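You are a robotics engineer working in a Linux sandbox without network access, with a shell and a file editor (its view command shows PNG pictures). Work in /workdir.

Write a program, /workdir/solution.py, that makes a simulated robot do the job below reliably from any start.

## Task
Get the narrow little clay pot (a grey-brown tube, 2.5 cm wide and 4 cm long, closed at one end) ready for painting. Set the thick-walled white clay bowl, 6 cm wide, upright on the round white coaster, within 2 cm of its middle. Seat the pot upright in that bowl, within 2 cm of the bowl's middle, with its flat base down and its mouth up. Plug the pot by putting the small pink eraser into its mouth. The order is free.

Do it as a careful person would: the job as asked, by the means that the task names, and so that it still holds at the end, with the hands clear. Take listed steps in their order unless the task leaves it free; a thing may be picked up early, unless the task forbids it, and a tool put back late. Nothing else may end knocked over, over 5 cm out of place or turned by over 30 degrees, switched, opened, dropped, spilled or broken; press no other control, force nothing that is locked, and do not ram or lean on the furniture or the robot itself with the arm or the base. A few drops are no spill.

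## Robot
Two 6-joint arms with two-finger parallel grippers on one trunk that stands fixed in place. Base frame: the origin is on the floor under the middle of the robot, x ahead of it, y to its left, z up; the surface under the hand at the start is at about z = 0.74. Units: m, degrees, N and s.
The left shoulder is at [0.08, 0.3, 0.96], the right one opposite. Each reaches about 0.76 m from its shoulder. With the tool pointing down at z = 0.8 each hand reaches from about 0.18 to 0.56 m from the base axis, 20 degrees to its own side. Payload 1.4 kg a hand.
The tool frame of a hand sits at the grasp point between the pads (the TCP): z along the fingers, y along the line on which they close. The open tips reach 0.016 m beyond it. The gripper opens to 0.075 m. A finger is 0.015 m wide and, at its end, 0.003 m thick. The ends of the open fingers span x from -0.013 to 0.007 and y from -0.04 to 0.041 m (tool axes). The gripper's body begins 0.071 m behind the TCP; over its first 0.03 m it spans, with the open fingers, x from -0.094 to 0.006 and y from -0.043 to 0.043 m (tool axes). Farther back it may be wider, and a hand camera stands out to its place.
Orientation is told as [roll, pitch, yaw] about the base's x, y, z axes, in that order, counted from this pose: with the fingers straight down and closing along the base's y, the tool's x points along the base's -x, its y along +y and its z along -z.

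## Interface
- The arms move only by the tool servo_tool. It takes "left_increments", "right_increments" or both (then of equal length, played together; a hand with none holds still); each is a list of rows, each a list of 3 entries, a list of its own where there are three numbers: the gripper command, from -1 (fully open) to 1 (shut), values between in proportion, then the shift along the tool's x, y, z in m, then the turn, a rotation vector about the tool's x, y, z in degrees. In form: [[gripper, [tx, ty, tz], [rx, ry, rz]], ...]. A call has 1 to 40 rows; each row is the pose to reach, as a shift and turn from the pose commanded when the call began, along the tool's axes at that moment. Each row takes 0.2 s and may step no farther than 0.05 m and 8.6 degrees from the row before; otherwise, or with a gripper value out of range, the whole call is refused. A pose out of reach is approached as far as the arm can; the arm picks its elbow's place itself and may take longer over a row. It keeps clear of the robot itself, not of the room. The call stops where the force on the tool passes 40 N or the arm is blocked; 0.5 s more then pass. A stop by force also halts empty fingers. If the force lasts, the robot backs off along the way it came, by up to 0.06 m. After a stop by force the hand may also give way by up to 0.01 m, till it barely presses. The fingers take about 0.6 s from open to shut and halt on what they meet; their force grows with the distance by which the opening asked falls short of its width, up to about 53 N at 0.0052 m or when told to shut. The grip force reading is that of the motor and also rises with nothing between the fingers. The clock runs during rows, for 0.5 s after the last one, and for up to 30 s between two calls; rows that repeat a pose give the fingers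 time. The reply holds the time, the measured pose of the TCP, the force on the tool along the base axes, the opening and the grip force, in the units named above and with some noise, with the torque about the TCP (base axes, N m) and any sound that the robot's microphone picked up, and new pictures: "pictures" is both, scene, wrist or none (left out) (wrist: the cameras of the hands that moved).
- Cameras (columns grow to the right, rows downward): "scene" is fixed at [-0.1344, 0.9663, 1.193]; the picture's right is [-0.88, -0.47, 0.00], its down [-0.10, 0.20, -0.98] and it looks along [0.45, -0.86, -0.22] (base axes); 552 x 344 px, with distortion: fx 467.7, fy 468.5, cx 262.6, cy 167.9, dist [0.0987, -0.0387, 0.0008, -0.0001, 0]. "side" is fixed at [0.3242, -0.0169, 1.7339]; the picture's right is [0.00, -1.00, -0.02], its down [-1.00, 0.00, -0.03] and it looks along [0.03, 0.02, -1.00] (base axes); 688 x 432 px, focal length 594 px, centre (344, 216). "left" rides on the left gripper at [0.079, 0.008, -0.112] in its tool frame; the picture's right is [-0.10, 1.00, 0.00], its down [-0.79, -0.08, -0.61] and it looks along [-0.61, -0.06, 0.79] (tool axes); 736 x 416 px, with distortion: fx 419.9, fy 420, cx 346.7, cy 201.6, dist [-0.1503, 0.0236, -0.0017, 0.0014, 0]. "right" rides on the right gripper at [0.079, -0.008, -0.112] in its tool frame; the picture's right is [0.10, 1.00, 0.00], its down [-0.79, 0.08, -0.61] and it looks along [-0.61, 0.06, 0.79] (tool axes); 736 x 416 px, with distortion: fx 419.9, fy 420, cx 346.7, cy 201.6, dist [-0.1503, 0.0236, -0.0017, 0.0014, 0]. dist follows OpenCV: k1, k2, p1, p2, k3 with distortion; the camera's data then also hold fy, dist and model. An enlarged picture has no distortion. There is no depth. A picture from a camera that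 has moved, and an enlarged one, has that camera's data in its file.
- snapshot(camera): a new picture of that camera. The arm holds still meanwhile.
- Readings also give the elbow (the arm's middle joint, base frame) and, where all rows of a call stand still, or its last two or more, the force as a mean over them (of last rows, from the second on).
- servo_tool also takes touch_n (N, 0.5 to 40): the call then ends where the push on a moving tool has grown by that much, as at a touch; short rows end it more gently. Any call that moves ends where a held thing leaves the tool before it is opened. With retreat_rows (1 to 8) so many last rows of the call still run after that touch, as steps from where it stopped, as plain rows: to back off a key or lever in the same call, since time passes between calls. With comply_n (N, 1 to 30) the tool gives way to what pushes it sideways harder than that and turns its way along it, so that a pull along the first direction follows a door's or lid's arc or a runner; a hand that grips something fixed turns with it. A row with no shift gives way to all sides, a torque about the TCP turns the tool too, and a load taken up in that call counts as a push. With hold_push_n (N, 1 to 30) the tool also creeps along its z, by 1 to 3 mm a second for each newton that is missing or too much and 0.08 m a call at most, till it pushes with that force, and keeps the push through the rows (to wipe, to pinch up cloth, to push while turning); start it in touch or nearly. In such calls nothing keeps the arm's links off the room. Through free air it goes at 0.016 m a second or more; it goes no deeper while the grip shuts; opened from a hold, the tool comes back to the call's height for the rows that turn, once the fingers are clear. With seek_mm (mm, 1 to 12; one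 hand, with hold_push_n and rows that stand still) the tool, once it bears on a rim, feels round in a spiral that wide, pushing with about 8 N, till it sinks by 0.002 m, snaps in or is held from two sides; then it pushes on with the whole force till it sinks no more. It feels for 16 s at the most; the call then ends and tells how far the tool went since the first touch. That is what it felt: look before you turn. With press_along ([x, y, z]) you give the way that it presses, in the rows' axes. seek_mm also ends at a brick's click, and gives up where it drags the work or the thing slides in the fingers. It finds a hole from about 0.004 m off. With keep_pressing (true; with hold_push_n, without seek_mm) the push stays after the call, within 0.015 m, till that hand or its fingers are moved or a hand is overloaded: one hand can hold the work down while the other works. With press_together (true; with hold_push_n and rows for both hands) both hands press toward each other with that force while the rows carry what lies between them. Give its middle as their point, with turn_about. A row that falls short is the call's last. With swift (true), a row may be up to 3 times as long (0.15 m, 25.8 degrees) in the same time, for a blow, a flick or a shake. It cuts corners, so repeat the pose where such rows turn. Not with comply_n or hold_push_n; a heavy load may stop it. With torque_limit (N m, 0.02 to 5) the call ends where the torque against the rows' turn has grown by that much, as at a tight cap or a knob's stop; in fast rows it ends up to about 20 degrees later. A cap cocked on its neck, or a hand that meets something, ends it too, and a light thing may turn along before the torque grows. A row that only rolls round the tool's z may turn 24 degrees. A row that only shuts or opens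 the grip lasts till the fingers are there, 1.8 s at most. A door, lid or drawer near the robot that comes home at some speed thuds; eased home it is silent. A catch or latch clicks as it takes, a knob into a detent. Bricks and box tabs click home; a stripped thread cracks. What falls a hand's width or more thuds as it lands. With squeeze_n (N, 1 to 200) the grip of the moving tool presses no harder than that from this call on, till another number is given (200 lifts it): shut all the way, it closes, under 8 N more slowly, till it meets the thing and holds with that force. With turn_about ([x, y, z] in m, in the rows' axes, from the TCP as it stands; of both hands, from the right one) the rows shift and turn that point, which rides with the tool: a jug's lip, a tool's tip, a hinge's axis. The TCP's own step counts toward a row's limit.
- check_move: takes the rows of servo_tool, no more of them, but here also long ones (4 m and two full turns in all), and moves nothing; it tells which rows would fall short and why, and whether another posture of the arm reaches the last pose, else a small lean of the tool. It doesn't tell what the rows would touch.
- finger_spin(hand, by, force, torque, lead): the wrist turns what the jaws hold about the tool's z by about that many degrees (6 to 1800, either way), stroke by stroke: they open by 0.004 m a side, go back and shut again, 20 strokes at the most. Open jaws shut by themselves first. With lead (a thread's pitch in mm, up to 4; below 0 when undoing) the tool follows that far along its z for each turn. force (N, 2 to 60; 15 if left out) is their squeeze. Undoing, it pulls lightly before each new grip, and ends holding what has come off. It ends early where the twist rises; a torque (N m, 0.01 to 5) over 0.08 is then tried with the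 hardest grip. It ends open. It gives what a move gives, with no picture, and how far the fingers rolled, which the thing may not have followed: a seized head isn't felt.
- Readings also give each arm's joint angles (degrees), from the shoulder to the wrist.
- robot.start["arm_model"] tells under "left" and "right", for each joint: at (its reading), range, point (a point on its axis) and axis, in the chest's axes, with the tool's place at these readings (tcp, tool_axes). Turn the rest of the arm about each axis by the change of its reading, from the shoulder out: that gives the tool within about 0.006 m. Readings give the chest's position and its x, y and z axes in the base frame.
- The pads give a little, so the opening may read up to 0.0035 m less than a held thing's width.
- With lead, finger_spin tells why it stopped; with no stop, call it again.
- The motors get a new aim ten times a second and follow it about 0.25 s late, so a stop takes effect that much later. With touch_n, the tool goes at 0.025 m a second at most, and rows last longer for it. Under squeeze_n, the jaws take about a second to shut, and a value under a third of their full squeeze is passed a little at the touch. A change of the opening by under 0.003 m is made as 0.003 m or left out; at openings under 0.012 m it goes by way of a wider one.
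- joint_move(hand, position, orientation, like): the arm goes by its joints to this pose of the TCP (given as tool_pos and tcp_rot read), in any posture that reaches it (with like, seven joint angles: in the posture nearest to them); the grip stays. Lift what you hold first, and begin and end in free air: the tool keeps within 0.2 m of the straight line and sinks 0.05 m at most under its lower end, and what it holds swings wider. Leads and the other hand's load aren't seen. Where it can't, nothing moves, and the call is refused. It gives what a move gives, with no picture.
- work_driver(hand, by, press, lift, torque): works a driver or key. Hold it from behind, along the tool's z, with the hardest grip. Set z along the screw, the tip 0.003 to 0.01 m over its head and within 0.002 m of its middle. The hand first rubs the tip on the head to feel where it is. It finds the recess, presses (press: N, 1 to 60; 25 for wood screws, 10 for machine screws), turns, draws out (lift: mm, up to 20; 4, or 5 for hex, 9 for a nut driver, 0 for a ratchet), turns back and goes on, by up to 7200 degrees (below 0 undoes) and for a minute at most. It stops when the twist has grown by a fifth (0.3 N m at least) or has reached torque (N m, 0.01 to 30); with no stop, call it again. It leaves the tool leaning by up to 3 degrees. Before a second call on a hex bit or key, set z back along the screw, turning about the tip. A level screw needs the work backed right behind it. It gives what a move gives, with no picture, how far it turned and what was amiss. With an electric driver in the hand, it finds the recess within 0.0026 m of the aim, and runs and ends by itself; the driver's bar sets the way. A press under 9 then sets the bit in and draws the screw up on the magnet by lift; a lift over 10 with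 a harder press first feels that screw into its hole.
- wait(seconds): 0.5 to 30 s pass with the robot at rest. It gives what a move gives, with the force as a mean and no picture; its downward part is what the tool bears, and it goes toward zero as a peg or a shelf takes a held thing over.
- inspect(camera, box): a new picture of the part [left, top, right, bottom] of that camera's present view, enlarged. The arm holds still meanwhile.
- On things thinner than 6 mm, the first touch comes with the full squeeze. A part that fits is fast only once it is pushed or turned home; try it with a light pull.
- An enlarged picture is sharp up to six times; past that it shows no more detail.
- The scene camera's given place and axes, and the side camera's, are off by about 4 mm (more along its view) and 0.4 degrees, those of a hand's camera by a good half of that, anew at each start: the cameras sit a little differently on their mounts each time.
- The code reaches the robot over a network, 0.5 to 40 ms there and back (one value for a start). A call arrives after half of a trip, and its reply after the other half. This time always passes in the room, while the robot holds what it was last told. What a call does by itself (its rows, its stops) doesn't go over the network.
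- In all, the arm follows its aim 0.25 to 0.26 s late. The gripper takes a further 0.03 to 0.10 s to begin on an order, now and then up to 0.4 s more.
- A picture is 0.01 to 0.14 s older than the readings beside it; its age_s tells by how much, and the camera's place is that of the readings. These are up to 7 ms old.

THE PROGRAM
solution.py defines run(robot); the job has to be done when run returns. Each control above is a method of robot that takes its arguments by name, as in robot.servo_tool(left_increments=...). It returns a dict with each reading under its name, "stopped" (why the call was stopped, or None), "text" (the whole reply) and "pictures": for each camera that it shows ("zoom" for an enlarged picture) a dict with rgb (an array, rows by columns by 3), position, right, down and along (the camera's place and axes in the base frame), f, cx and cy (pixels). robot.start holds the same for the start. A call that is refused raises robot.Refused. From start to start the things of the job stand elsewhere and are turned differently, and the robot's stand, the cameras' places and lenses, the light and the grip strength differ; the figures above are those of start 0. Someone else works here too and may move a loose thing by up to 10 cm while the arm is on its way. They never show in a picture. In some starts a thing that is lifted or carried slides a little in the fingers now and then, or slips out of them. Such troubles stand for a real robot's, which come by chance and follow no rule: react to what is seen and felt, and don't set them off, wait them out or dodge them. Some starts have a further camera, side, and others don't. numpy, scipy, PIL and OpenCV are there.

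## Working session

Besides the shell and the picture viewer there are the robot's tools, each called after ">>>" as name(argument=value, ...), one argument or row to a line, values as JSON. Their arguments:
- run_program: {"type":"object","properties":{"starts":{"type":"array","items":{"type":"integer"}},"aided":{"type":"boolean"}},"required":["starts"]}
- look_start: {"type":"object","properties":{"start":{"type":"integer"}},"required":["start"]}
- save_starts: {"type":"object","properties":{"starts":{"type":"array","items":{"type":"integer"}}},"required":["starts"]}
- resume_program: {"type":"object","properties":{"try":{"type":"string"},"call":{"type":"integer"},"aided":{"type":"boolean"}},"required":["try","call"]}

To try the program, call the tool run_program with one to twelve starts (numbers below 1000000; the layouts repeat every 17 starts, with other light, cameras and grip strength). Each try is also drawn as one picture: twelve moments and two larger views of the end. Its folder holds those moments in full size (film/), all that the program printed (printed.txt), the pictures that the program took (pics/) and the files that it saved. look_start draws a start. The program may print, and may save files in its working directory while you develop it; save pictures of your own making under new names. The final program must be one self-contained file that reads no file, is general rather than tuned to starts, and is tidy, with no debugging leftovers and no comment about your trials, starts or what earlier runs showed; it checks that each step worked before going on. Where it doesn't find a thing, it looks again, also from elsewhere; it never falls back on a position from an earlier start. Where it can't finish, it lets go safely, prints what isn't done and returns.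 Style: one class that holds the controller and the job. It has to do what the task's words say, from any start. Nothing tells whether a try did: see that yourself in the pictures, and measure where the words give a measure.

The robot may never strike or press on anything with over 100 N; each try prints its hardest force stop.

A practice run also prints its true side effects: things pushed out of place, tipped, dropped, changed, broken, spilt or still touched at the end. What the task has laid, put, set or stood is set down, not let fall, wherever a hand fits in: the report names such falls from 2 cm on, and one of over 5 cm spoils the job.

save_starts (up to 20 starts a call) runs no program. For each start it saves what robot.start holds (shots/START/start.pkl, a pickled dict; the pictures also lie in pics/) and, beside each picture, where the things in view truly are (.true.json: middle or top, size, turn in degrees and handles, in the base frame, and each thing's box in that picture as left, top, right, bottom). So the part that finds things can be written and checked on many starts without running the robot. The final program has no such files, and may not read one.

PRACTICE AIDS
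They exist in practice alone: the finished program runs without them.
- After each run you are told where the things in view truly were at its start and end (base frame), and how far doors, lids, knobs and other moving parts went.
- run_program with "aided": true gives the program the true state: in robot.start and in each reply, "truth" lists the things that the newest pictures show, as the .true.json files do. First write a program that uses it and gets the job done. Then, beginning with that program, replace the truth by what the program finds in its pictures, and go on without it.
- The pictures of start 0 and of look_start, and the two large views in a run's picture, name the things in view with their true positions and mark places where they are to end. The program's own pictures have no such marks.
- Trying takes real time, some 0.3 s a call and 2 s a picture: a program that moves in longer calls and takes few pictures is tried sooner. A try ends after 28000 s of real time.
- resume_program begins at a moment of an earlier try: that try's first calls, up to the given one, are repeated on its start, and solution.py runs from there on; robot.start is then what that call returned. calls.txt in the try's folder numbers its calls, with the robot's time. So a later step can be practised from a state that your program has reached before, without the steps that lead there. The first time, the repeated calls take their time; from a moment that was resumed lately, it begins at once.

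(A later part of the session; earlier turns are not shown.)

```bash
cd /workdir; for r in runs/027_start{26,20,19,15,8}; do echo $r; ls -la $r | head -12; tail -2 $r/calls.txt; grep -E "SEAT|Trouble" $r/log.txt | cut -c1-170; done; tail -60 runs/027_start12/log.txt | cut -c1-220; ls -la --time-style=full-iso runs/027_start12 | head -20
```

```text
runs/027_start26
total 1536
drwxr-xr-x  4 agent agent    4096 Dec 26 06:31 .
drwxr-xr-x 78 agent agent    4096 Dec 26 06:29 ..
drwxr-xr-x  2 agent agent   65536 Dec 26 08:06 .link
-rw-r--r--  1 agent agent   89777 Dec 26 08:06 log.txt
drwxr-xr-x  2 agent agent   28672 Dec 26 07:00 pics
-rw-r--r--  1 agent agent       0 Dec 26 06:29 printed.txt
-rw-r--r--  1 agent agent  121432 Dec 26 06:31 relief0.png
-rw-r--r--  1 agent agent  107201 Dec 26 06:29 solution.py
-rw-r--r--  1 agent agent 1132670 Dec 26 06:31 state0.pkl
 SEAT used [0. 0. 0.] base [-0.3 -0.2 10.2] lean [ 1.8 -4.3] true tilt 4 bowl yaw 46.0
 SEAT used [0.9 0.1 0. ] base [-0.3  0.5 10.5] lean [  3.6 -11.6] true tilt 12 bowl yaw 46.0
 SEAT used [ 0.1 -0.9  0. ] base [-0.2 -1.3 10.6] lean [1.8 0.1] true tilt 1 bowl yaw 46.0
SEATEXP (1.5, 0) 1 est 1.8
 SEAT used [ 0.4 -1.7  0. ] base [-1.4 -1.4 10.3] lean [10.1  1.2] true tilt 10 bowl yaw 47.0
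SEATEXP (2.3, 0) 10 est 10.2
 SEAT used [ 1.7 -1.   0. ] base [-0.3 -0.6 10.5] lean [3.2 0.5] true tilt 3 bowl yaw 47.0
SEATEXP (3.1, 0) 3 est 3.2
 SEAT used [ 0.9 -1.1 -1. ] base [-0.9 -0.8 10.2] lean [ 9.8 -2.2] true tilt 11 bowl yaw 49.0
SEATEXP (2.3, -1) 11 est 10.1
 SEAT used [ 2.1 -1.5 -1. ] base [-0.5 -2.  10.8] lean [2.3 0.5] true tilt 2 bowl yaw 50.0
SEATEXP (3.1, -1) 2 est 2.3
 SEAT used [-2.9 -0.4  0. ] base [-1.9 -0.8 10.2] lean [10.8  0. ] true tilt 11 bowl yaw 51.0
SEATEXP (-2, 0) 11 est 10.9
 SEAT used [-0.4 -0.8  0. ] base [-0.4 -1.9 10.6] lean [0.3 1.1] true tilt 0 bowl yaw 51.0
SEATEXP (1.5, 0) 0 est 1.2
 SEAT used [ 0.4 -0.8  0. ] base [-0.  -1.9 10.8] lean [0.8 1.5] true tilt 2 bowl yaw 50.0
SEATEXP (2.3, 0) 2 est 1.7
 SEAT used [ 1.2 -0.8  0. ] base [ 0.4  0.3 10.4] lean [ 1.3 -3.4] true tilt 3 bowl yaw 51.0
SEATEXP (3.1, 0) 3 est 3.6
 SEAT used [ 0.4 -0.8 -1. ] base [-0.5 -1.5 11.7] lean [2.8 1.8] true tilt 2 bowl yaw 51.0
SEATEXP (2.3, -1) 2 est 3.3
 SEAT used [ 1.2 -0.8 -1. ] base [-0.1 -0.3 10.6] lean [ 2.3 -1.3] true tilt 3 bowl yaw 51.0
SEATEXP (3.1, -1) 3 est 2.6
 SEAT used [-3.9 -0.8  0. ] base [-0.8 -0.3 10.3] lean [ 9.4 -2. ] true tilt 10 bowl yaw 52.0
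SEATEXP (-2, 0) 10 est 9.7
 SEAT used [ 0.7 -0.6  0. ] base [-1.6 -2.1 10. ] lean [10.   1.7] true tilt 10 bowl yaw 52.0
SEATEXP (1.5, 0) 10 est 10.2
 SEAT used [ 0.7 -1.7  0. ] base [-1.5 -1.8  9.9] lean [9.9 2.3] true tilt 10 bowl yaw 52.0
SEATEXP (2.3, 0) 10 est 10.2
runs/027_start20
total 2792
drwxr-xr-x  4 agent agent    4096 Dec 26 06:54 .
drwxr-xr-x 78 agent agent    4096 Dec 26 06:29 ..
drwxr-xr-x  2 agent agent   61440 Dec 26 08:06 .link
-rw-r--r--  1 agent agent   80049 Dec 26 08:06 log.txt
drwxr-xr-x  2 agent agent   28672 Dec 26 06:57 pics
-rw-r--r--  1 agent agent      47 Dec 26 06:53 printed.txt
-rw-r--r--  1 agent agent  131888 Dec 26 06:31 relief0.png
-rw-r--r--  1 agent agent  125637 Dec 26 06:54 relief1.png
-rw-r--r--  1 agent agent  107201 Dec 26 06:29 solution.py
-rw-r--r--  1 agent agent 1132744 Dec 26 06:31 state0.pkl
-rw-r--r--  1 agent agent 1154712 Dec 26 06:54 state1.pkl
 SEAT used [0. 0. 0.] base [  18.3 -150.5   11.8] lean [-28.1  49.9] true tilt 89 bowl yaw -179.0
 SEAT used [0. 0. 0.] base [ 1.  -0.9  9.6] lean [ 3.8 11.1] true tilt 13 bowl yaw 171.0
 SEAT used [1.5 0.5 0. ] base [ 0.6 -1.1  9.5] lean [ 0.5 10.2] true tilt 11 bowl yaw 171.0
SEATEXP (1.5, 0) 11 est 10.3
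 SEAT used [0.7 1.2 0. ] base [-0.3  0.1 10.4] lean [1.5 1.2] true tilt 2 bowl yaw 171.0
SEATEXP (2.3, 0) 2 est 1.9
 SEAT used [0.7 2.  0. ] base [ 0.1 -0.1  9.8] lean [0.3 2.5] true tilt 4 bowl yaw 171.0
SEATEXP (3.1, 0) 4 est 2.6
 SEAT used [ 0.7  1.2 -1. ] base [ 1.5  0.4 10.9] lean [0.6 1.6] true tilt 2 bowl yaw 170.0
SEATEXP (2.3, -1) 2 est 1.7
 SEAT used [ 0.7  2.  -1. ] base [-0.3  0.   9.9] lean [1.1 1.6] true tilt 3 bowl yaw 170.0
SEATEXP (3.1, -1) 3 est 1.9
 SEAT used [ 0.5 -3.1  0. ] base [ 1.2 -1.5  9.8] lean [-4.5  9.7] true tilt 10 bowl yaw 170.0
SEATEXP (-2, 0) 10 est 10.8
 SEAT used [ 0.6 -0.2  0. ] base [ 0.9 -0.  10.1] lean [1.2 0.2] true tilt 2 bowl yaw 170.0
SEATEXP (1.5, 0) 2 est 1.2
 SEAT used [0.2 0.6 0. ] base [-0.3 -0.4 10.1] lean [2.6 1.1] true tilt 4 bowl yaw 171.0
SEATEXP (2.3, 0) 4 est 2.8
 SEAT used [-0.1  1.3  0. ] base [0.2 0.2 9.9] lean [1.3 1.6] true tilt 3 bowl yaw 170.0
SEATEXP (3.1, 0) 3 est 2.1
 SEAT used [ 0.2  0.6 -1. ] base [ 0.3 -0.  10.1] lean [1.2 1.5] true tilt 2 bowl yaw 171.0
SEATEXP (2.3, -1) 2 est 1.9
 SEAT used [-0.1  1.3 -1. ] base [ 1.2 -0.8  9.9] lean [-2.9  9.3] true tilt 10 bowl yaw 170.0
SEATEXP (3.1, -1) 10 est 9.8
Trouble: the plugged pot did not stay in place
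 SEAT used [ 1.8 -2.7  0. ] base [ 0.4 -0.9  9.9] lean [-1.6  6. ] true tilt 5 bowl yaw 177.0
SEATEXP (-2, 0) 5 est 6.2
 SEAT used [0.7 0.6 0. ] base [ 1.3  0.5 11.1] lean [1.9 2.1] true tilt 3 bowl yaw 177.0
SEATEXP (1.5, 0) 3 est 2.8
runs/027_start19
total 1540
drwxr-xr-x  4 agent agent    4096 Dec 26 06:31 .
drwxr-xr-x 78 agent agent    4096 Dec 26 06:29 ..
drwxr-xr-x  2 agent agent   61440 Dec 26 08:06 .link
-rw-r--r--  1 agent agent   90041 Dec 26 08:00 log.txt
drwxr-xr-x  2 agent agent   20480 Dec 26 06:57 pics
-rw-r--r--  1 agent agent       0 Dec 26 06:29 printed.txt
-rw-r--r--  1 agent agent  140837 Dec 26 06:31 relief0.png
-rw-r--r--  1 agent agent  107201 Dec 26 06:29 solution.py
-rw-r--r--  1 agent agent 1132742 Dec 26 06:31 state0.pkl
 SEAT used [0. 0. 0.] base [-1.   0.5 10.6] lean [-3.9 -6.5] true tilt 11 bowl yaw -70.0
 SEAT used [-1.8 -0.8  0. ] base [-1.7 -0.3 10.6] lean [ 2.5 -2.3] true tilt 3 bowl yaw -70.0
SEATEXP (1.5, 0) 3 est 3.4
 SEAT used [-2.2 -1.5  0. ] base [-0.3 -2.  11. ] lean [-12.3  -0.5] true tilt 12 bowl yaw -70.0
SEATEXP (2.3, 0) 12 est 12.4
 SEAT used [-3.4 -2.2  0. ] base [-1.2 -1.7 11.9] lean [1.6 5.1] true tilt 3 bowl yaw -70.0
SEATEXP (3.1, 0) 3 est 5.4
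 SEAT used [-2.6 -2.1 -1. ] base [-0.4 -0.5 11.1] lean [0.8 1.2] true tilt 2 bowl yaw -70.0
SEATEXP (2.3, -1) 2 est 1.4
 SEAT used [-3.4 -2.2 -1. ] base [ 0.5 -0.2 10.8] lean [-4.1 -1.1] true tilt 4 bowl yaw -70.0
SEATEXP (3.1, -1) 4 est 4.2
 SEAT used [ 1.7 -1.9  0. ] base [ 0.9  0.5 10.4] lean [-9.8 -4.9] true tilt 11 bowl yaw -69.0
SEATEXP (-2, 0) 11 est 11.0
 SEAT used [-0.4 -0.2  0. ] base [-0.6 -0.8 11. ] lean [1.  1.6] true tilt 2 bowl yaw -69.0
SEATEXP (1.5, 0) 2 est 1.9
 SEAT used [-1.1 -0.5  0. ] base [-0.5  0.1 10.8] lean [-1.7 -3.2] true tilt 3 bowl yaw -69.0
SEATEXP (2.3, 0) 3 est 3.6
 SEAT used [-1.9 -0.9  0. ] base [-1.6 -0.5 10.8] lean [1.4 0. ] true tilt 2 bowl yaw -69.0
SEATEXP (3.1, 0) 2 est 1.4
 SEAT used [-1.1 -0.5 -1. ] base [ 0.6 -0.1 11.2] lean [-9.6 -2.4] true tilt 11 bowl yaw -69.0
SEATEXP (2.3, -1) 11 est 9.9
 SEAT used [-2.4 -0.9 -1. ] base [-0.5 -0.6 10.8] lean [0.8 1.9] true tilt 3 bowl yaw -69.0
SEATEXP (3.1, -1) 3 est 2.0
 SEAT used [2.5 0.4 0. ] base [ 1.4 -0.8 11.4] lean [-10.9   0.6] true tilt 12 bowl yaw -69.0
SEATEXP (-2, 0) 12 est 10.9
 SEAT used [-0.1 -0.7  0. ] base [ 0.1 -1.2 10.9] lean [-5.   2.9] true tilt 6 bowl yaw -69.0
SEATEXP (1.5, 0) 6 est 5.8
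 SEAT used [-0.9 -0.6  0. ] base [0.6 1.4 9.7] lean [-8.2 -7.4] true tilt 11 bowl yaw -70.0
SEATEXP (2.3, 0) 11 est 11.1
 SEAT used [-1.7 -0.7  0. ] base [-1.4  0.4 10.9] lean [ 1.  -0.5] true tilt 2 bowl yaw -70.0
SEATEXP (3.1, 0) 2 est 1.2
 SEAT used [-1.1 -0.1 -1. ] base [-0.3  0.3 10.6] lean [ 0.1 -1.1] true tilt 1 bowl yaw -71.0
runs/027_start15
total 4040
drwxr-xr-x  4 agent agent    4096 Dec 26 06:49 .
drwxr-xr-x 78 agent agent    4096 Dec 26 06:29 ..
drwxr-xr-x  2 agent agent   57344 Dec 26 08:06 .link
-rw-r--r--  1 agent agent   81017 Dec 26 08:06 log.txt
drwxr-xr-x  2 agent agent   24576 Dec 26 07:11 pics
-rw-r--r--  1 agent agent      88 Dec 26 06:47 printed.txt
-rw-r--r--  1 agent agent  135881 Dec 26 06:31 relief0.png
-rw-r--r--  1 agent agent  128733 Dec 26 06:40 relief1.png
-rw-r--r--  1 agent agent  133192 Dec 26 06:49 relief2.png
-rw-r--r--  1 agent agent  107201 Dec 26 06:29 solution.py
-rw-r--r--  1 agent agent 1132387 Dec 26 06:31 state0.pkl
 SEAT used [0. 0. 0.] base [-101.3 -169.4   11.5] lean [-48.9  29.8] true tilt 89 bowl yaw -43.0
 SEAT used [0. 0. 0.] base [ 0.   0.5 10.2] lean [-8.1 -2.4] true tilt 10 bowl yaw -92.0
Trouble: the eraser did not stay in the pot
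 SEAT used [-1.4  0.   0. ] base [-0.8  0.5 10.4] lean [-0.8 -1.5] true tilt 1 bowl yaw -92.0
SEATEXP (1.5, 0) 1 est 1.7
 SEAT used [-2.2 -0.2  0. ] base [-0.4 -0.5 10.6] lean [-3.4  0.4] true tilt 4 bowl yaw -92.0
SEATEXP (2.3, 0) 4 est 3.4
 SEAT used [-3.  -0.4  0. ] base [-0.8 -1.  11. ] lean [-0.8  1.8] true tilt 1 bowl yaw -91.0
SEATEXP (3.1, 0) 1 est 2.0
 SEAT used [-2.2 -0.2 -1. ] base [-1.2 -0.6 11. ] lean [0.5 2.5] true tilt 2 bowl yaw -91.0
SEATEXP (2.3, -1) 2 est 2.6
 SEAT used [-3.  -0.4 -1. ] base [-1.  -0.5 10.7] lean [0.5 1.3] true tilt 0 bowl yaw -90.0
SEATEXP (3.1, -1) 0 est 1.4
 SEAT used [1.9 1.  0. ] base [ 0.2 -0.7 10.9] lean [-7.7  3.3] true tilt 7 bowl yaw -90.0
SEATEXP (-2, 0) 7 est 8.4
Trouble: the eraser did not stay in the pot
 SEAT used [-1.2 -0.1  0. ] base [-0.5 -1.6 11.2] lean [0.2 3.4] true tilt 2 bowl yaw -91.0
SEATEXP (1.5, 0) 2 est 3.4
 SEAT used [-1.9  0.2  0. ] base [-0.  -0.8 10.7] lean [-1.2  3.1] true tilt 2 bowl yaw -91.0
SEATEXP (2.3, 0) 2 est 3.3
 SEAT used [-2.6  0.5  0. ] base [-0.5  0.5 10.4] lean [ 0.1 -0.5] true tilt 1 bowl yaw -90.0
SEATEXP (3.1, 0) 1 est 0.6
 SEAT used [-1.9  0.2 -1. ] base [-1.3  0.7 11. ] lean [2.3 1.8] true tilt 2 bowl yaw -90.0
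SEATEXP (2.3, -1) 2 est 2.9
 SEAT used [-2.6  0.5 -1. ] base [-1.4  0.6 10.9] lean [1.1 0.2] true tilt 2 bowl yaw -91.0
SEATEXP (3.1, -1) 2 est 1.1
 SEAT used [ 2.1 -1.5  0. ] base [2.  0.1 7.3] lean [ 1.  -6.9] true tilt 2 bowl yaw -91.0
SEATEXP (-2, 0) 2 est 7.0
runs/027_start8
total 1552
drwxr-xr-x  4 agent agent    4096 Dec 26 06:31 .
drwxr-xr-x 78 agent agent    4096 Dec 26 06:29 ..
drwxr-xr-x  2 agent agent   61440 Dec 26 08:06 .link
-rw-r--r--  1 agent agent   87204 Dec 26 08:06 log.txt
drwxr-xr-x  2 agent agent   28672 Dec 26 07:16 pics
-rw-r--r--  1 agent agent       0 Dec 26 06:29 printed.txt
-rw-r--r--  1 agent agent  142360 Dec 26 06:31 relief0.png
-rw-r--r--  1 agent agent  107201 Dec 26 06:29 solution.py
-rw-r--r--  1 agent agent 1132688 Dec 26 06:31 state0.pkl
 SEAT used [0. 0. 0.] base [ 0.6 -0.2  9.4] lean [-9.8 -1.4] true tilt 10 bowl yaw -94.0
 SEAT used [-0.9 -0.4  0. ] base [-0.3 -0.9 11.1] lean [-1.2  6. ] true tilt 4 bowl yaw -94.0
SEATEXP (1.5, 0) 4 est 6.1
 SEAT used [-1.7 -0.5  0. ] base [-1.3 -0.6 10.5] lean [-1.   1.2] true tilt 1 bowl yaw -94.0
SEATEXP (2.3, 0) 1 est 1.6
 SEAT used [-2.5 -0.6  0. ] base [-1.6 -0.1 10.3] lean [ 0.2 -2.6] true tilt 2 bowl yaw -93.0
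SEATEXP (3.1, 0) 2 est 2.7
 SEAT used [-1.7 -0.5 -1. ] base [-0.8 -0.7 11. ] lean [-1.2  2.9] true tilt 1 bowl yaw -93.0
SEATEXP (2.3, -1) 1 est 3.2
 SEAT used [-2.5 -0.6 -1. ] base [-1.6  0.1  9.9] lean [ 0.3 -2.2] true tilt 3 bowl yaw -92.0
SEATEXP (3.1, -1) 3 est 2.2
 SEAT used [2.5 0.1 0. ] base [-0.  -0.9 10.8] lean [-6.5  9.5] true tilt 11 bowl yaw -92.0
SEATEXP (-2, 0) 11 est 11.7
 SEAT used [-0.9  0.4  0. ] base [-0.4  1.2  9.4] lean [-6.3 -6.1] true tilt 10 bowl yaw -93.0
SEATEXP (1.5, 0) 10 est 8.9
 SEAT used [-2.  -0.4  0. ] base [ 0.  -0.4 11.2] lean [0.7 1.8] true tilt 2 bowl yaw -92.0
SEATEXP (2.3, 0) 2 est 1.9
 SEAT used [-2.6 -1.   0. ] base [-0.6 -0.3 11.4] lean [0.2 2.5] true tilt 1 bowl yaw -92.0
SEATEXP (3.1, 0) 1 est 2.5
 SEAT used [-2.  -0.4 -1. ] base [-0.5 -1.3 11.3] lean [0.2 3.8] true tilt 2 bowl yaw -92.0
SEATEXP (2.3, -1) 2 est 3.8
 SEAT used [-2.6 -1.  -1. ] base [-0.1 -0.6 10.3] lean [-0.9  4.2] true tilt 5 bowl yaw -92.0
SEATEXP (3.1, -1) 5 est 4.3
 SEAT used [1.1 2.5 0. ] base [-0.6  1.1 10.5] lean [-0.2 -1.8] true tilt 3 bowl yaw -93.0
SEATEXP (-2, 0) 3 est 1.8
 SEAT used [-1.4  0.1  0. ] base [ 1.3  0.8 10.3] lean [-10.5  -2.7] true tilt 11 bowl yaw -93.0
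SEATEXP (1.5, 0) 11 est 10.9
 SEAT used [-1.   0.2  0. ] base [1.4 1.2 9.7] lean [-9.8 -2.9] true tilt 10 bowl yaw -93.0
SEATEXP (2.3, 0) 10 est 10.3
 SEAT used [-1.6  0.3  0. ] base [0.9 1.2 9.7] lean [-9.7 -3.6] true tilt 11 bowl yaw -93.0
SEATEXP (3.1, 0) 11 est 10.3
 SEAT used [-1.3  0.4 -1. ] base [ 1.6  0.1 10.6] lean [-11.   -1.5] true tilt 10 bowl yaw -93.0
SEATEXP (2.3, -1) 10 est 11.1
  fingers l 40.6 -> 40.7 force 0.1 
  glide l to [438.   64.8 102.4] by [ 0.  0. 45.] miss [1.2 0.2 0.1] 0.0 F [ 0.1  0.3 -1.5] w 40.7  
   look l [-0.  -0.1  0.1] 0.1 r [-0.1  0.1  0.1] 0.0 {'coaster': ([0.438, 0.059, 0.744], 1), 'pot': ([0.439, 0.057, 0.777], 11), 'eraser': ([0.44, 0.055, 0.79], 10)}
    fit#286 plugged pot share 0.71 n 218 moved [ 3.7 -5.4 -1.6] turned 9.6 tilt 9.6 base [440.4  63.5  16. ]
    fit#288 plugged pot share 0.71 n 216 moved [ 3.7 -0.9 -1. ] turned 4.0 tilt 10.2 base [440.4  63.7  16.1]
    fit#290 plugged pot share 0.71 n 217 moved [-0.2 -3.1 -1.2] turned 6.5 tilt 10.0 base [440.3  63.6  16. ]
    fit#292 plugged pot share 0.43 n 219 moved [ 0.8 -2.3 -0.9] turned 2.6 tilt 9.3 base [440.1  62.6  16.2]
    fit#294 plugged pot share 0.42 n 223 moved [ 4.4 -4.6 -1. ] turned 6.6 tilt 9.1 base [440.4  62.2  16.1]
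    fit#296 plugged pot share 0.31 n 174 moved [-1.5 -0.2 -1.5] turned 4.9 tilt 9.7 base [435.   63.9  15.7]
    fit#298 plugged pot share 0.34 n 225 moved [ 3.6 -1.4  2. ] turned 3.0 tilt 8.6 base [441.3  62.8  19. ]
    fit#300 bowl share 0.70 n 180 moved [ 0.2 -0.8  0.5] turned 0.1 tilt 0.1 base [441.2  62.4   7. ]
    fit#302 coaster share 0.57 n 149 moved [-0.2 -0.1 -0.2] turned 0.1 tilt 0.1 base [440.6  63.   -0.2]
   plug top 44.3
 SEAT used [-2.7  2.1  0. ] base [-0.8  1.3  9.1] lean [ 3.7 -9.4] true tilt 11 bowl yaw -2.0
SEATEXP (-2, 0) 11 est 10.2
PLAN plugged pot left lean 15 z [0.03, -0.08, -1.0] -> seat v 1.22 t 785
  glide r to [ 330. -340.  240.] by [ -82.9 -171.1   55. ] miss [1.  1.7 2.8] 0.8 F [-2.3  0.2 -2.3] w 75.0  
  fingers l 40.6 -> 40.7 force 0.1 
  glide l to [441.7  60.6  98.6] by [ 2.  -4.2 -6.2] miss [1.2 1.3 0.1] 0.5 F [-5.   3.3 -0.1] w 40.7  
   look l [ 0.4  0.2 -0.1] 0.0 
    fit#304 plugged pot share 0.65 n 120 moved [ 0.3 -0.3  0. ] turned 0.6 tilt 9.6 base [441.   63.3  16.1]
  glide l to [441.9  60.4  71.6] by [ -1.4  -1.6 -27. ] miss [0.7 1.4 0.3] 0.2 F [-6.6  4.5  1.1] w 40.7  
  settle l by [ -1.4  -1.6 -27. ] miss [0.7 1.4 0.3] 0.2 calls 1
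   look l [-0.  -0.2 -0.1] 0.1 
    fit#305 plugged pot share 0.62 n 118 moved [-0.2 -0.1 -0. ] turned 0.5 tilt 9.2 base [440.8  63.   16. ]
  glide l to [441.7  60.5  53.5] by [ -0.9  -1.2 -18.3] miss [-0.2  0.4  0.9] 0.3 F [-4.4  3.5  2.2] w 40.7  
  settle l by [ -0.9  -1.2 -18.3] miss [-0.2  0.4  0.9] 0.3 calls 1
   look l [0.1 0.3 0.2] 0.0 
    fit#306 plugged pot share 0.65 n 116 moved [ 0.2 -0.4 -0. ] turned 0.6 tilt 8.6 base [441.   62.4  16. ]
  fingers l 0.0 -> 25.2 force 16.3 
  glide l to [441.3  61.1  75.6] by [ 0.  0. 20.] miss [-0.6  0.5 -2.2] 0.2 F [ 0.6  0.4 -2.7] w 25.2  
 PICKED
   look l [ 0.  -0.2 -0.1] 0.0 {'bowl': ([0.438, 0.059, 0.757], 0), 'pot': ([0.437, 0.056, 0.794], 11), 'eraser': ([0.438, 0.054, 0.808], 11)}
    fit#307 plugged pot share 0.68 n 100 moved [-1.2  0.1 -0.3] turned 0.5 tilt 9.1 base [439.1  63.   33.4]
  dest bowl [441.   62.3 757.7] score 1.19 z [0.22, -0.13, -0.97] free 23.3
  glide l to [440.7  61.4  83.2] by [ 0.  0. 10.] miss [-0.5  0.6 -1.9] 0.1 F [ 0.3  0.1 -2.4] w 25.2  
  glide l to [437.8  65.4  88.4] by [-2.3  3.5  7. ] miss [-1.  -2.1  0.5] 0.4 F [ 4.8 -3.8 -2.5] w 25.2  
  outlook (array([271.1, -99.2, 927.8]), array([ 0.4,  0.4, -0.8]))
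  glide r to [271.1 -99.2 187.8] by [-60.4 239.9 -55.7] miss [-1.4 -1.4 -0.1] 0.5 F [ 0.9 -0.4  1.9] w 75.0  
   look l [-0.   0.1  0.1] 0.0 r [-0.1  0.1  0.2] 0.0 {'pot': ([0.437, 0.057, 0.811], 2), 'eraser': ([0.437, 0.057, 0.825], 2)}
    fit#308 plugged pot share 0.76 n 169 moved [0.5 0.2 1.9] turned 0.8 tilt 0.9 base [439.9  60.8  51. ]
    fit#310 bowl share 0.63 n 213 moved [-0.   0.3  0.1] turned 0.1 tilt 0.1 base [441.2  62.6   6.6]
  glide l to [437.7  65.3  68. ] by [  1.    1.8 -20.7] miss [-0.7 -1.1  0.8] 0.3 F [-0.3 -0.4  2.3] w 25.2  
  settle l by [  1.    1.8 -20.7] miss [ 0.5 -0.5  1. ] 0.1 calls 3
   look l [0.  0.1 0. ] 0.1 r [-0.   0.1  0.1] 0.0 {'pot': ([0.439, 0.058, 0.792], 2), 'eraser': ([0.439, 0.058, 0.806], 1)}
    fit#312 plugged pot share 0.74 n 171 moved [0.4 0.1 0.6] turned 0.3 tilt 1.0 base [442.   62.4  31.9]
    fit#314 bowl share 0.62 n 183 moved [-0.3  0.4  0.3] turned 0.1 tilt 0.1 base [440.9  63.1   6.8]
  sink 1.0 [ 0.4 -0.3 10.5] [ 0.2 -0.5  9.5] [-1.   0.6  5.4] [ 0.8 -0.6  3.2] [0.5 0.1 1.1] [ 0.2 -0.4  1. ]
  fingers l 40.6 -> 40.1 force 0.1 
  glide l to [436.3  65.3 101.8] by [ 0.  0. 45.] miss [ 0.5  0.3 -0.7] 0.1 F [-0.1 -0.3 -2.8] w 40.1  
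   look l [ 0.1  0.  -0. ] 0.0 r [-0.1  0.1  0. ] 0.0 {'pot': ([0.444, 0.054, 0.774], 62), 'eraser': ([0.449, 0.043, 0.781], 62)}
    fit#316 plugged pot share 0.28 n 206 moved [-3.1 -0.5 -1.1] turned 2.0 tilt 2.0 base [438.3  63.   16.4]
    fit#318 plugged pot share 0.30 n 212 moved [ 1.   4.8 -0.4] turned 5.1 tilt 14.9 base [443.3  69.2  17.4]
    fit#320 plugged pot share 0.28 n 223 moved [ 0.8 -1.1 -0.7] turned 7.8 tilt 11.7 base [443.8  64.3  16.9]
    fit#322 plugged pot share 0.27 n 214 moved [-4.1  0.3  0.9] turned 3.1 tilt 10.0 base [437.7  62.6  18.3]
    fit#324 plugged pot share 0.30 n 228 moved [-2.8 -2.7  3.3] turned 3.5 tilt 14.5 base [437.8  58.9  21.1]
    fit#326 plugged pot share 0.33 n 211 moved [ 0.  -2.7 -0.4] turned 6.7 tilt 5.2 base [438.9  62.4  16.8]
    fit#328 plugged pot share 0.32 n 213 moved [ 0.1  1.6 -0.1] turned 5.7 tilt 5.6 base [439.1  63.1  17.1]
Trouble: the plugged pot did not stay in place
  glide l to [436.9  65.6 146.1] by [ 0.  0. 45.] miss [ 0.3  0.  -0.7] 0.1 F [ 0.2 -0.4 -2.5] w 40.1  
total 4080
drwxr-xr-x  4 agent agent    4096 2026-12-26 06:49:45.403033736 +0000 .
drwxr-xr-x 78 agent agent    4096 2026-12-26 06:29:36.142982732 +0000 ..
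-rw-r--r--  1 agent agent   14455 1970-01-01 00:00:00.000000000 +0000 calls.txt
drwxr-xr-x  2 agent agent    4096 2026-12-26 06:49:41.735033582 +0000 film
-rw-r--r--  1 agent agent 1428560 1970-01-01 00:00:00.000000000 +0000 film.png
-rw-r--r--  1 agent agent   53053 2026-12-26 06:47:53.180133488 +0000 log.txt
drwxr-xr-x  2 agent agent   20480 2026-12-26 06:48:12.745632253 +0000 pics
-rw-r--r--  1 agent agent      90 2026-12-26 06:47:51.063028914 +0000 printed.txt
-rw-r--r--  1 agent agent  128907 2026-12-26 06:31:03.318918910 +0000 relief0.png
-rw-r--r--  1 agent agent  121094 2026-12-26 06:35:36.764528633 +0000 relief1.png
-rw-r--r--  1 agent agent  107201 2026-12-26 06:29:22.190247527 +0000 solution.py
-rw-r--r--  1 agent agent 1132683 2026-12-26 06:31:03.322132162 +0000 state0.pkl
-rw-r--r--  1 agent agent 1138088 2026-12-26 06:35:36.767641516 +0000 state1.pkltail: cannot open 'runs/027_start26/calls.txt' for reading: No such file or directory
tail: cannot open 'runs/027_start20/calls.txt' for reading: No such file or directory
tail: cannot open 'runs/027_start19/calls.txt' for reading: No such file or directory
tail: cannot open 'runs/027_start15/calls.txt' for reading: No such file or directory
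tail: cannot open 'runs/027_start8/calls.txt' for reading: No such file or directory
```

View /workdir/runs/027_start12/film.png

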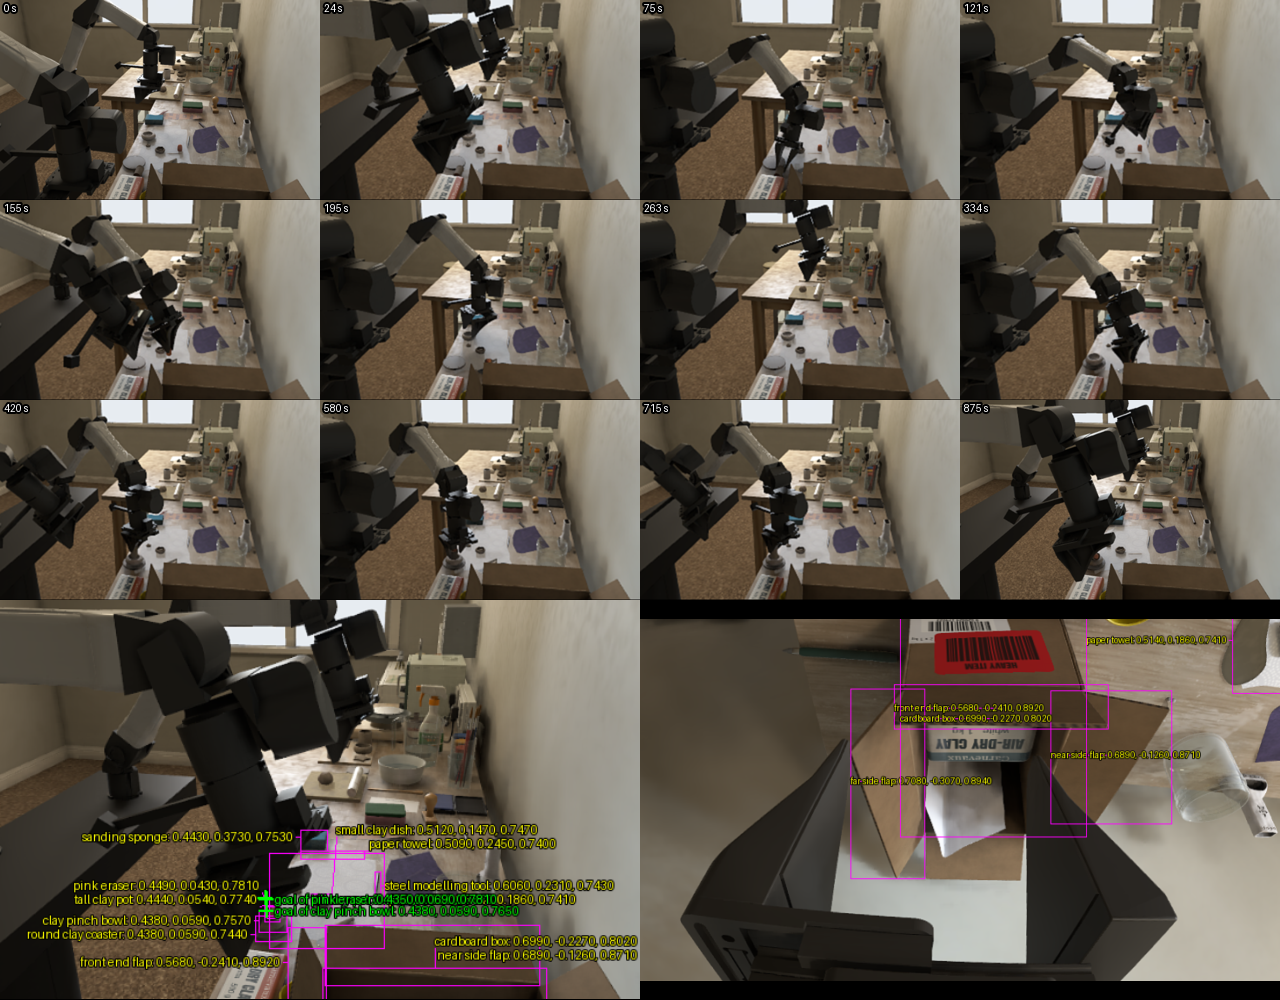

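```bash
cd /workdir; sed -n '/^def project/,$p' src/a_base.py; cat src/b_relief.py; cat dev/replay.py
```

```text
def project(view, points):
    """Pixels and depths of points."""
    local = (points - view.p) @ view.R
    depth = np.maximum(local[..., 2], 1e-3)
    return view.f * local[..., :2] / depth[..., None] + view.centre, depth


def plane_to_picture(view, origin, first, second):
    """Homography from the grid origin + column * first + row * second to the picture."""
    lens = np.array([[view.f, 0, view.centre[0]], [0, view.f, view.centre[1]], [0, 0, 1]])
    return lens @ view.R.T @ np.array([first, second, origin - view.p]).T


def warp(image, homography, size, smooth=True):
    kind = cv2.INTER_LINEAR if smooth else cv2.INTER_NEAREST
    return cv2.warpPerspective(image, homography, tuple(size), flags=kind | cv2.WARP_INVERSE_MAP)


def sample(image, pixels, smooth=True):
    flat = pixels.reshape(len(pixels), -1, 2).astype(np.float32)
    values = cv2.remap(image, flat, None, cv2.INTER_LINEAR if smooth else cv2.INTER_NEAREST)
    return values.reshape(pixels.shape[:-1] + image.shape[2:])


def mask_parts(view, parts, margin):
    """The picture's valid pixels, less those within a margin (m) of the given convex parts."""
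    free = view.valid.copy()
    for corners in parts:
        pixels, depth = project(view, corners)
        if depth.min() > 0.004:
            hull = cv2.convexHull(np.int32(np.round(np.clip(pixels, -2e4, 2e4))))
            cv2.fillConvexPoly(free, hull, 0)
            cv2.polylines(free, [hull], True, 0, int(2 * margin * view.f / depth.max()) + 1)
    return free


# ---------------------------------------------------------------- locating the cameras

def table_footprint(view, x, y):
    """The length of table that one pixel covers at the places (x, y)."""
    dx, dy, dz = x - view.p[0], y - view.p[1], TABLE - view.p[2]
    depth = dx * view.R[0, 2] + dy * view.R[1, 2] + dz * view.R[2, 2]
    return np.where(depth > 0, depth * np.sqrt(dx * dx + dy * dy + dz * dz) / (-dz * view.f), 1.0)


def table_cover(view, spacing, pitch, low=AREA[0], high=AREA[1]):
    """On a grid of this spacing, where the view shows the table sharply enough for that pitch."""
    x, y = (np.arange(a, b, spacing) for a, b in zip(low, high))
    grid = plane_to_picture(view, np.r_[low, TABLE], [0, spacing, 0], [spacing, 0, 0])
    seen = warp(view.free, grid, (len(y), len(x)), smooth=False) > 0
    return seen & (table_footprint(view, x[:, None], y) < 2.5 * pitch)


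def flatten(view, pitch, low, high):
    """The fine texture of the table, as this view shows it, seen from straight above."""
    seen = table_cover(view, pitch, pitch, low, high).astype(np.float32)
    fine = plane_to_picture(view, np.r_[low - pitch / 4, TABLE], [0, pitch / 2, 0], [pitch / 2, 0, 0])
    grey = warp(log_colours(cv2.cvtColor(view.rgb, cv2.COLOR_RGB2GRAY)), fine,
                2 * np.array(seen.shape[::-1]))
    grey = cv2.resize(grey, seen.shape[::-1], interpolation=cv2.INTER_AREA)
    seen = cv2.erode(seen, np.ones((3, 3)))

    def blur(image, sigma):
        total = cv2.GaussianBlur(seen, (0, 0), sigma)
        return cv2.GaussianBlur(image * seen, (0, 0), sigma) / (total + 1e-6)

    texture = blur(grey, 0.8) - blur(grey, 3.5)
    texture *= seen / np.sqrt(blur(texture * texture, 5) + 0.008 ** 2)
    return Record(texture=texture, seen=seen, pitch=pitch, low=low, view=view)


def peak_offset(w):
    """Where the top of a 3 x 3 window lies, between its pixels; None on a mere ridge."""
    mixed = (w[0, 0] + w[2, 2] - w[0, 2] - w[2, 0]) / 4
    down, across = w[0, 1] + w[2, 1] - 2 * w[1, 1], w[1, 0] + w[1, 2] - 2 * w[1, 1]
    if (down + across) / 2 + np.hypot((down - across) / 2, mixed) > -0.02:
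        return None
    slope_down, slope_across = (w[2, 1] - w[0, 1]) / 2, (w[1, 2] - w[1, 0]) / 2
    step = [mixed * slope_across - across * slope_down, mixed * slope_down - down * slope_across]
    return np.clip(np.array(step) / (down * across - mixed * mixed), -1, 1)


def match_table(a, b, reach):
    """Rays of two flattened views that meet on the table, or None if too few do."""
    half = 12
    both = cv2.erode(a.seen * b.seen, np.ones((2 * half + 1,) * 2), borderValue=0)
    if both.sum() < 600:
        return None
    corners = cv2.cornerMinEigenVal(a.texture, 2 * half - 3) * both
    tile = max(8, int(np.sqrt(both.sum() / 200)))
    padded, pairs = np.pad(b.texture, reach), []
    for top, left in np.unique(np.argwhere(corners[::2, ::2] > 1e-3) * 2 // tile, axis=0) * tile:
        window = corners[top:top + tile, left:left + tile]
        row, col = np.add(np.unravel_index(window.argmax(), window.shape), (top, left))
        patch = a.texture[row - half:row + half + 1, col - half:col + half + 1]
        around = padded[row - half:row + half + 1 + 2 * reach, col - half:col + half + 1 + 2 * reach]
        score = cv2.matchTemplate(around, patch, cv2.TM_CCOEFF_NORMED)
        i, j = np.unravel_index(score.argmax(), score.shape)
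        if score[i, j] > 0.5 and 0 < min(i, j) and max(i, j) < 2 * reach:
            offset = peak_offset(score[i - 1:i + 2, j - 1:j + 2])
            if offset is not None:
                pairs.append([(row, col), offset + (row + i - reach, col + j - reach)])
    if len(pairs) < 12:
        return None
    pairs = np.array(pairs)
    _, agree = cv2.findHomography(pairs[:, 0], pairs[:, 1], cv2.RANSAC, 1.2)
    if agree is None or agree.sum() < 12:
        return None
    places = np.insert(a.low + a.pitch * pairs[agree[:, 0] > 0], 2, TABLE, axis=2)
    return Record(rays=[(places[:, k] - flat.view.p) @ flat.view.R for k, flat in enumerate((a, b))],
                  pitch=a.pitch)


def table_hits(view, rays):
    """Where rays meet the table, and how that changes with the camera's shift and turn."""
    rays = rays @ view.R.T
    rays = rays * (TABLE - view.p[2]) / rays[:, 2:]
    along = np.tile(np.eye(3)[:2], (len(rays), 1, 1))
    along[:, :, 2] = -rays[:, :2] / rays[:, 2:]
    return view.p[:2] + rays[:, :2], np.concatenate([along, -along @ skew(rays)], 2)


def match_equations(a, b, match, slack):
    """Weighted linear equations in the twelve pose changes of two matched views."""
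    (hits_a, change_a), (hits_b, change_b) = table_hits(a, match.rays[0]), table_hits(b, match.rays[1])
    gap, change = hits_a - hits_b, np.concatenate([change_a, -change_b], 2)
    change[:, :, [2, 8]] -= gap[:, :, None] / (a.p[2] + b.p[2] - 2 * TABLE)  # no gain by shrinking
    misfit = np.linalg.norm(gap, axis=1) / (0.5 * match.pitch * slack)
    weight = 1 / (1.5 * match.pitch * np.sqrt(1 + misfit ** 2))
    return (change * weight[:, None, None]).reshape(-1, 12), (gap * weight[:, None]).ravel()


def match_misfit(a, b, match):
    gap = table_hits(a, match.rays[0])[0] - table_hits(b, match.rays[1])[0]
    return np.median(np.linalg.norm(gap, axis=1))


def reading_error(view):
    """Shift and turn of the tool from its reading, and how the camera's pose changes them."""
    rotation = view.R @ view.read_R.T
    lever = rotation @ (view.tool[0] - view.read_p)
    change = np.eye(6)
    change[:3, 3:] = -skew(lever)
    return np.r_[view.p + lever - view.tool[0], rotation_vector(rotation)], change


def error_covariance(views):
    """Joint covariance of the reading errors at the views of one arm."""
    modes, q = np.concatenate([v.modes for v in views]), np.array([v.q for v in views])
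    local = np.einsum("ijk,kl->ikjl", local_error(q, q), np.eye(6)).reshape(len(modes), -1)
    noise = np.tile(np.repeat([0.0003, 0.0015], 3), len(views))
    return modes @ modes.T + local + np.diag(noise ** 2)


def adjust_views(views, first, matches, slacks):
    """Move the cameras from the first on, so that rays meet and the arms' errors stay plausible."""
    slots = np.arange(6 * len(views)).reshape(-1, 6)
    groups = [[i for i, v in enumerate(views) if v.hand == hand] for hand in HANDS]
    priors = [np.linalg.inv(error_covariance([views[i] for i in group])) for group in groups]
    for slack in slacks:
        normal, slope = np.zeros((slots.size, slots.size)), np.zeros(slots.size)
        for pair, match in matches.items():
            change, gap = match_equations(views[pair[0]], views[pair[1]], match, slack)
            k = slots[list(pair)].ravel()
            normal[np.ix_(k, k)] += change.T @ change
            slope[k] += change.T @ gap
        for group, prior in zip(groups, priors):
            errors, changes = zip(*(reading_error(views[i]) for i in group))
            change, k = block_diag(*changes), slots[group].ravel()
            normal[np.ix_(k, k)] += change.T @ prior @ change
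            slope[k] += change.T @ prior @ np.concatenate(errors)
        steps = -np.linalg.solve(normal[6 * first:, 6 * first:], slope[6 * first:])
        for view, step in zip(views[first:], steps.reshape(-1, 6)):
            view.p, view.R = view.p + step[:3], turn_by(step[3:]) @ view.R


# ---------------------------------------------------------------- relief of the table

def cell_centres():
    x, y = (np.arange(a + CELL / 2, b, CELL) for a, b in AREA.T)
    return np.stack(np.meshgrid(x, y, indexing="ij"), -1)


def cell_index(points):
    """The cells under points; the border of the map continues outward."""
    return tuple(((np.clip(points[..., k], low, high - CELL / 2) - low) / CELL).astype(int)
                 for k, (low, high) in enumerate(AREA.T))


def look_up(relief, points):
    return relief[cell_index(points)]


def widen(relief, margin):
    """The greatest value within a margin of each cell."""
    cells = int(round(margin / CELL))
    disc = np.hypot(*np.mgrid[-cells:cells + 1, -cells:cells + 1]) < cells + 0.4
    return cv2.dilate(np.float32(relief), np.uint8(disc))


def stereo_depth(a, b):
    """A depth picture, looking about straight down from a, by comparison with b."""
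    baseline = np.linalg.norm(b.p - a.p)
    x = unit(b.p - a.p)
    z = unit(x * x[2] - UP)
    height = a.p[2] - TABLE
    eye = Record(p=a.p, R=np.array([x, np.cross(z, x), z]).T, f=height / 0.0011, centre=np.zeros(2))
    shown = cell_centres()[::4, ::4][table_cover(a, 4 * CELL, 0.0012)]
    if len(shown) < 100:
        return None
    pixels = np.clip(project(eye, np.insert(shown, 2, TABLE, axis=1))[0], -450, 450)
    least = int(eye.f * baseline / a.p[2]) - 2
    count = 16 * int(np.ceil((eye.f * baseline / max(height - 0.2, 0.1) - least) / 16))
    eye.centre = np.array([least + count, 0]) - pixels.min(0)
    size = (pixels.max(0) + eye.centre).astype(int)
    images, masks = [], []
    for view in (a, b):
        grid = plane_to_picture(view, view.p + eye.R @ np.r_[-eye.centre, eye.f], x, eye.R[:, 1])
        ahead = grid[2, 0] * np.arange(size[0]) + grid[2, 1] * np.arange(size[1])[:, None] > -grid[2, 2]
        free = warp(view.free, grid, size, smooth=False) * ahead
        image = warp(cv2.GaussianBlur(log_colours(view.rgb), (0, 0), 0.7), grid, size)
        images.append(np.uint8(np.clip((image - np.log(12)) * 82, 0, 255)) * free[..., None])
        masks.append(cv2.erode(free, np.ones((7, 7))) > 0)
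    disparity = cv2.StereoSGBM_create(
        least, count, 5, P1=600, P2=4000, disp12MaxDiff=1, preFilterCap=31, uniquenessRatio=10,
        speckleWindowSize=80, speckleRange=2, mode=cv2.STEREO_SGBM_MODE_SGBM_3WAY
    ).compute(*images) / 16
    rows, cols = np.indices(disparity.shape)
    good = (disparity >= least) & masks[0] & masks[1][rows, np.maximum(cols - disparity.astype(int), 0)]
    eye.depth = np.float32(eye.f * baseline / np.maximum(disparity, 1) * good)
    rays = np.c_[(np.c_[cols[good], rows[good]] - eye.centre) / eye.f, np.ones(good.sum())]
    eye.points = eye.p + rays * eye.depth[good][:, None] @ eye.R.T
    return eye


def measure_relief(views):
    """Heights above the table (NaN where none is seen): typical ones and the greatest sure ones."""
    eyes = []
    for k, a in enumerate(views):
        for b in views[:k]:
            step = b.p - a.p
            if a.hand == b.hand and 0.04 < np.linalg.norm(step) < 0.115 and abs(unit(step)[2]) < 0.4:
                eyes.append(stereo_depth(a, b))
    eyes = [eye for eye in eyes if eye is not None]
    centres = cell_centres()
    layers = np.full((len(eyes),) + centres.shape[:2], -1.0)
    for layer, eye in zip(layers, eyes):
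        cells = np.floor((eye.points[:, :2] - AREA[0]) / CELL).astype(int)
        inside = ((cells >= 0) & (cells < layer.shape)).all(1) & (eye.points[:, 2] < TABLE + 0.175)
        np.maximum.at(layer, tuple(cells[inside].T), eye.points[inside, 2] - TABLE)
    raised = np.nonzero(layers > 0.012)
    points = np.c_[centres[raised[1:]], layers[raised] + TABLE]
    support, seen_through = np.zeros(len(points)), np.zeros(len(points))
    for eye in eyes:
        pixels, depth = project(eye, points)
        col, row = np.clip(np.round(pixels), 0, np.array(eye.depth.shape[::-1]) - 1).astype(int).T
        beyond = eye.depth[row, col] - depth
        support += np.abs(beyond) < 0.005
        seen_through += beyond > 0.008
    doubtful = (support < 2) | (support < seen_through)
    layers[tuple(index[doubtful] for index in raised)] = -1
    layers = -np.sort(-layers, axis=0)
    count = (layers > -0.015).sum(0)
    typical = np.take_along_axis(layers, count[None] // 2 % len(layers), 0)[0]
    greatest = np.where(layers[0] > 0.05, layers[0], np.take_along_axis(layers, count[None] // 4, 0)[0])
    return np.where(count > 0, typical, np.nan), np.where(count > 0, greatest, np.nan)


def cautious(relief):
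    """A relief to steer by. Stereo shows tall things only in part, so they are filled out, and
    wide unseen parts behind the table's front edge count as tall."""
    unseen = np.isnan(relief)
    wide = widen(widen(~unseen, 0.012) == 0, 0.012) > 0
    behind_edge = np.cumsum(~unseen, axis=0) > 20
    relief = np.nan_to_num(relief)
    tall = relief > 0.075
    labels, count = ndimage.label(widen(tall, 0.008))
    filled = np.where(tall, 0, relief)
    for cluster in (tall & (labels == k + 1) for k in range(count)):
        if cluster.sum() > 20:
            hull = cv2.convexHull(np.int32(np.argwhere(cluster)[:, ::-1]))
            inside = widen(cv2.fillConvexPoly(np.zeros(relief.shape), hull, 1), 0.014) > 0
            filled[inside] = min(1.4 * np.percentile(relief[cluster], 90), TALL)
    gap, nearest = ndimage.distance_transform_edt(unseen, CELL, return_indices=True)
    guessed = np.maximum(filled, widen(filled, 0.004)[tuple(nearest)] * (gap < 0.016))
    return np.where(wide & behind_edge, TALL, np.where(unseen, guessed, filled))


def plain_spots(views, relief, count):
    """Places apart from each other where the table is bare and free of marks, the best first."""
    grid = np.r_[AREA[0] + CELL / 2, TABLE], [0, CELL, 0], [CELL, 0, 0]
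    pictures = [np.where(table_cover(view, CELL, 0.001)[..., None],
                         warp(log_colours(view.rgb), plane_to_picture(view, *grid), relief.shape[::-1]),
                         np.nan) for view in views]
    marks = np.nan_to_num([np.linalg.norm(cv2.Laplacian(cv2.blur(picture, (2, 2)), -1), axis=2)
                           for picture in pictures], nan=-1)
    marks = marks.clip(0).sum(0) / np.maximum((marks >= 0).sum(0), 1)
    unseen = widen(widen(~np.isnan(relief), 0.006) == 0, 0.056) > 0
    heights = np.nan_to_num(relief)
    cost = 3 * widen(marks, 0.026) + 100 * widen(cv2.blur(heights, (5, 5)), 0.026) + 10 * widen(heights, 0.06)
    from_tall = ndimage.distance_transform_edt(cautious(relief) < 0.075, CELL)
    cost += 20 * (0.14 - from_tall).clip(0) + 2 * (widen(heights, 0.036) > 0.008)
    cost[unseen | (widen(heights, 0.026) > 0.008) | (from_tall < 0.07)] = np.inf
    centres, spots = cell_centres(), []
    cost[(centres[..., 0] > 0.64) | (np.abs(centres[..., 1]) > 0.32)] = np.inf
    while len(spots) < count and np.isfinite(cost.min()):
        spots.append((centres.reshape(-1, 2)[cost.argmin()], cost.min()))
        cost[np.linalg.norm(centres - spots[-1][0], axis=2) < 0.04] = np.inf
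    return spots


def clearance(relief):
    """A function that tells, up to 24 mm, how far points keep from the relief."""
    widths = [0.0, 0.002, 0.004, 0.006, 0.008, 0.012, 0.018, 0.024]
    relief = np.where(relief < 0.0045, -0.004, relief)
    layers = [widen(relief, width).ravel() for width in widths]

    def of(points):
        cells = np.ravel_multi_index(cell_index(points), relief.shape)
        height, gap = np.float32(points[..., 2] - TABLE), np.float32(widths[-1])
        for layer, beside in zip(layers, [-1.0] + widths):
            gap = np.minimum(gap, np.maximum(height - layer[cells], beside))
        return gap
    return of
import sys,json; sys.path.insert(0,'/workdir/dev')
from lib import *
def tours(run):
    """lists of (hand, picture, reading) for each tour of a run"""
    C=pickle.load(open(f'runs/{run}/cmd.pkl','rb')); P=[f for f in sorted(glob.glob(f'runs/{run}/pics/*.png'),key=lambda f:int(os.path.basename(f).split('_')[0])) if '/000_' not in f]
    S=[];reading=None;last=None
    for n,a,r in C:
        if 'left_tool_pos' in r: reading=r; last=n
        if n in('snapshot','inspect'): S.append((n,a['camera'],reading,last))
    assert len(S)==len(P),(len(S),len(P))
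    T=[(h,f,r) for (n,h,r,last),f in zip(S,P) if n=='snapshot' and last=='servo_tool']
    return [T[k:k+18] for k in range(0,len(T),18)]
def pic(f):
    d=json.load(open(f[:-4]+'.json')); d['rgb']=cv2.imread(f)[...,::-1].copy(); return d
def job(run):
    s=int(run.split('start')[1]); return PotJob(Record(start=pickle.load(open('/workdir/shots/%d/start.pkl'%(s if s<37 else 0),'rb'))))
def play(J,T):
    V=[]
    for h,f,r in T: J.reading=r; V.append(J.new_view(pic(f),h))
    J.locate(V,SURVEY_PASSES); return V
if __name__=='__main__':
    for run in sys.argv[1:]:
        for T in tours(run)[:3 if '12' in run[3:] else 1]:
            J=job(run); V=play(J,T); J.tour=lambda s:V; TOUR_SHIFTS[1:]=[]; t0=time.time()
            try: J.survey()
            except RuntimeError as e: print(e)
            print(run,{k:(np.int32(middle(k,v)*1e3).tolist(),int(degrees_between(v.axis,UP))) for k,v in J.things.items()},len(J.spots),'%.0f s'%(time.time()-t0),flush=True)
```

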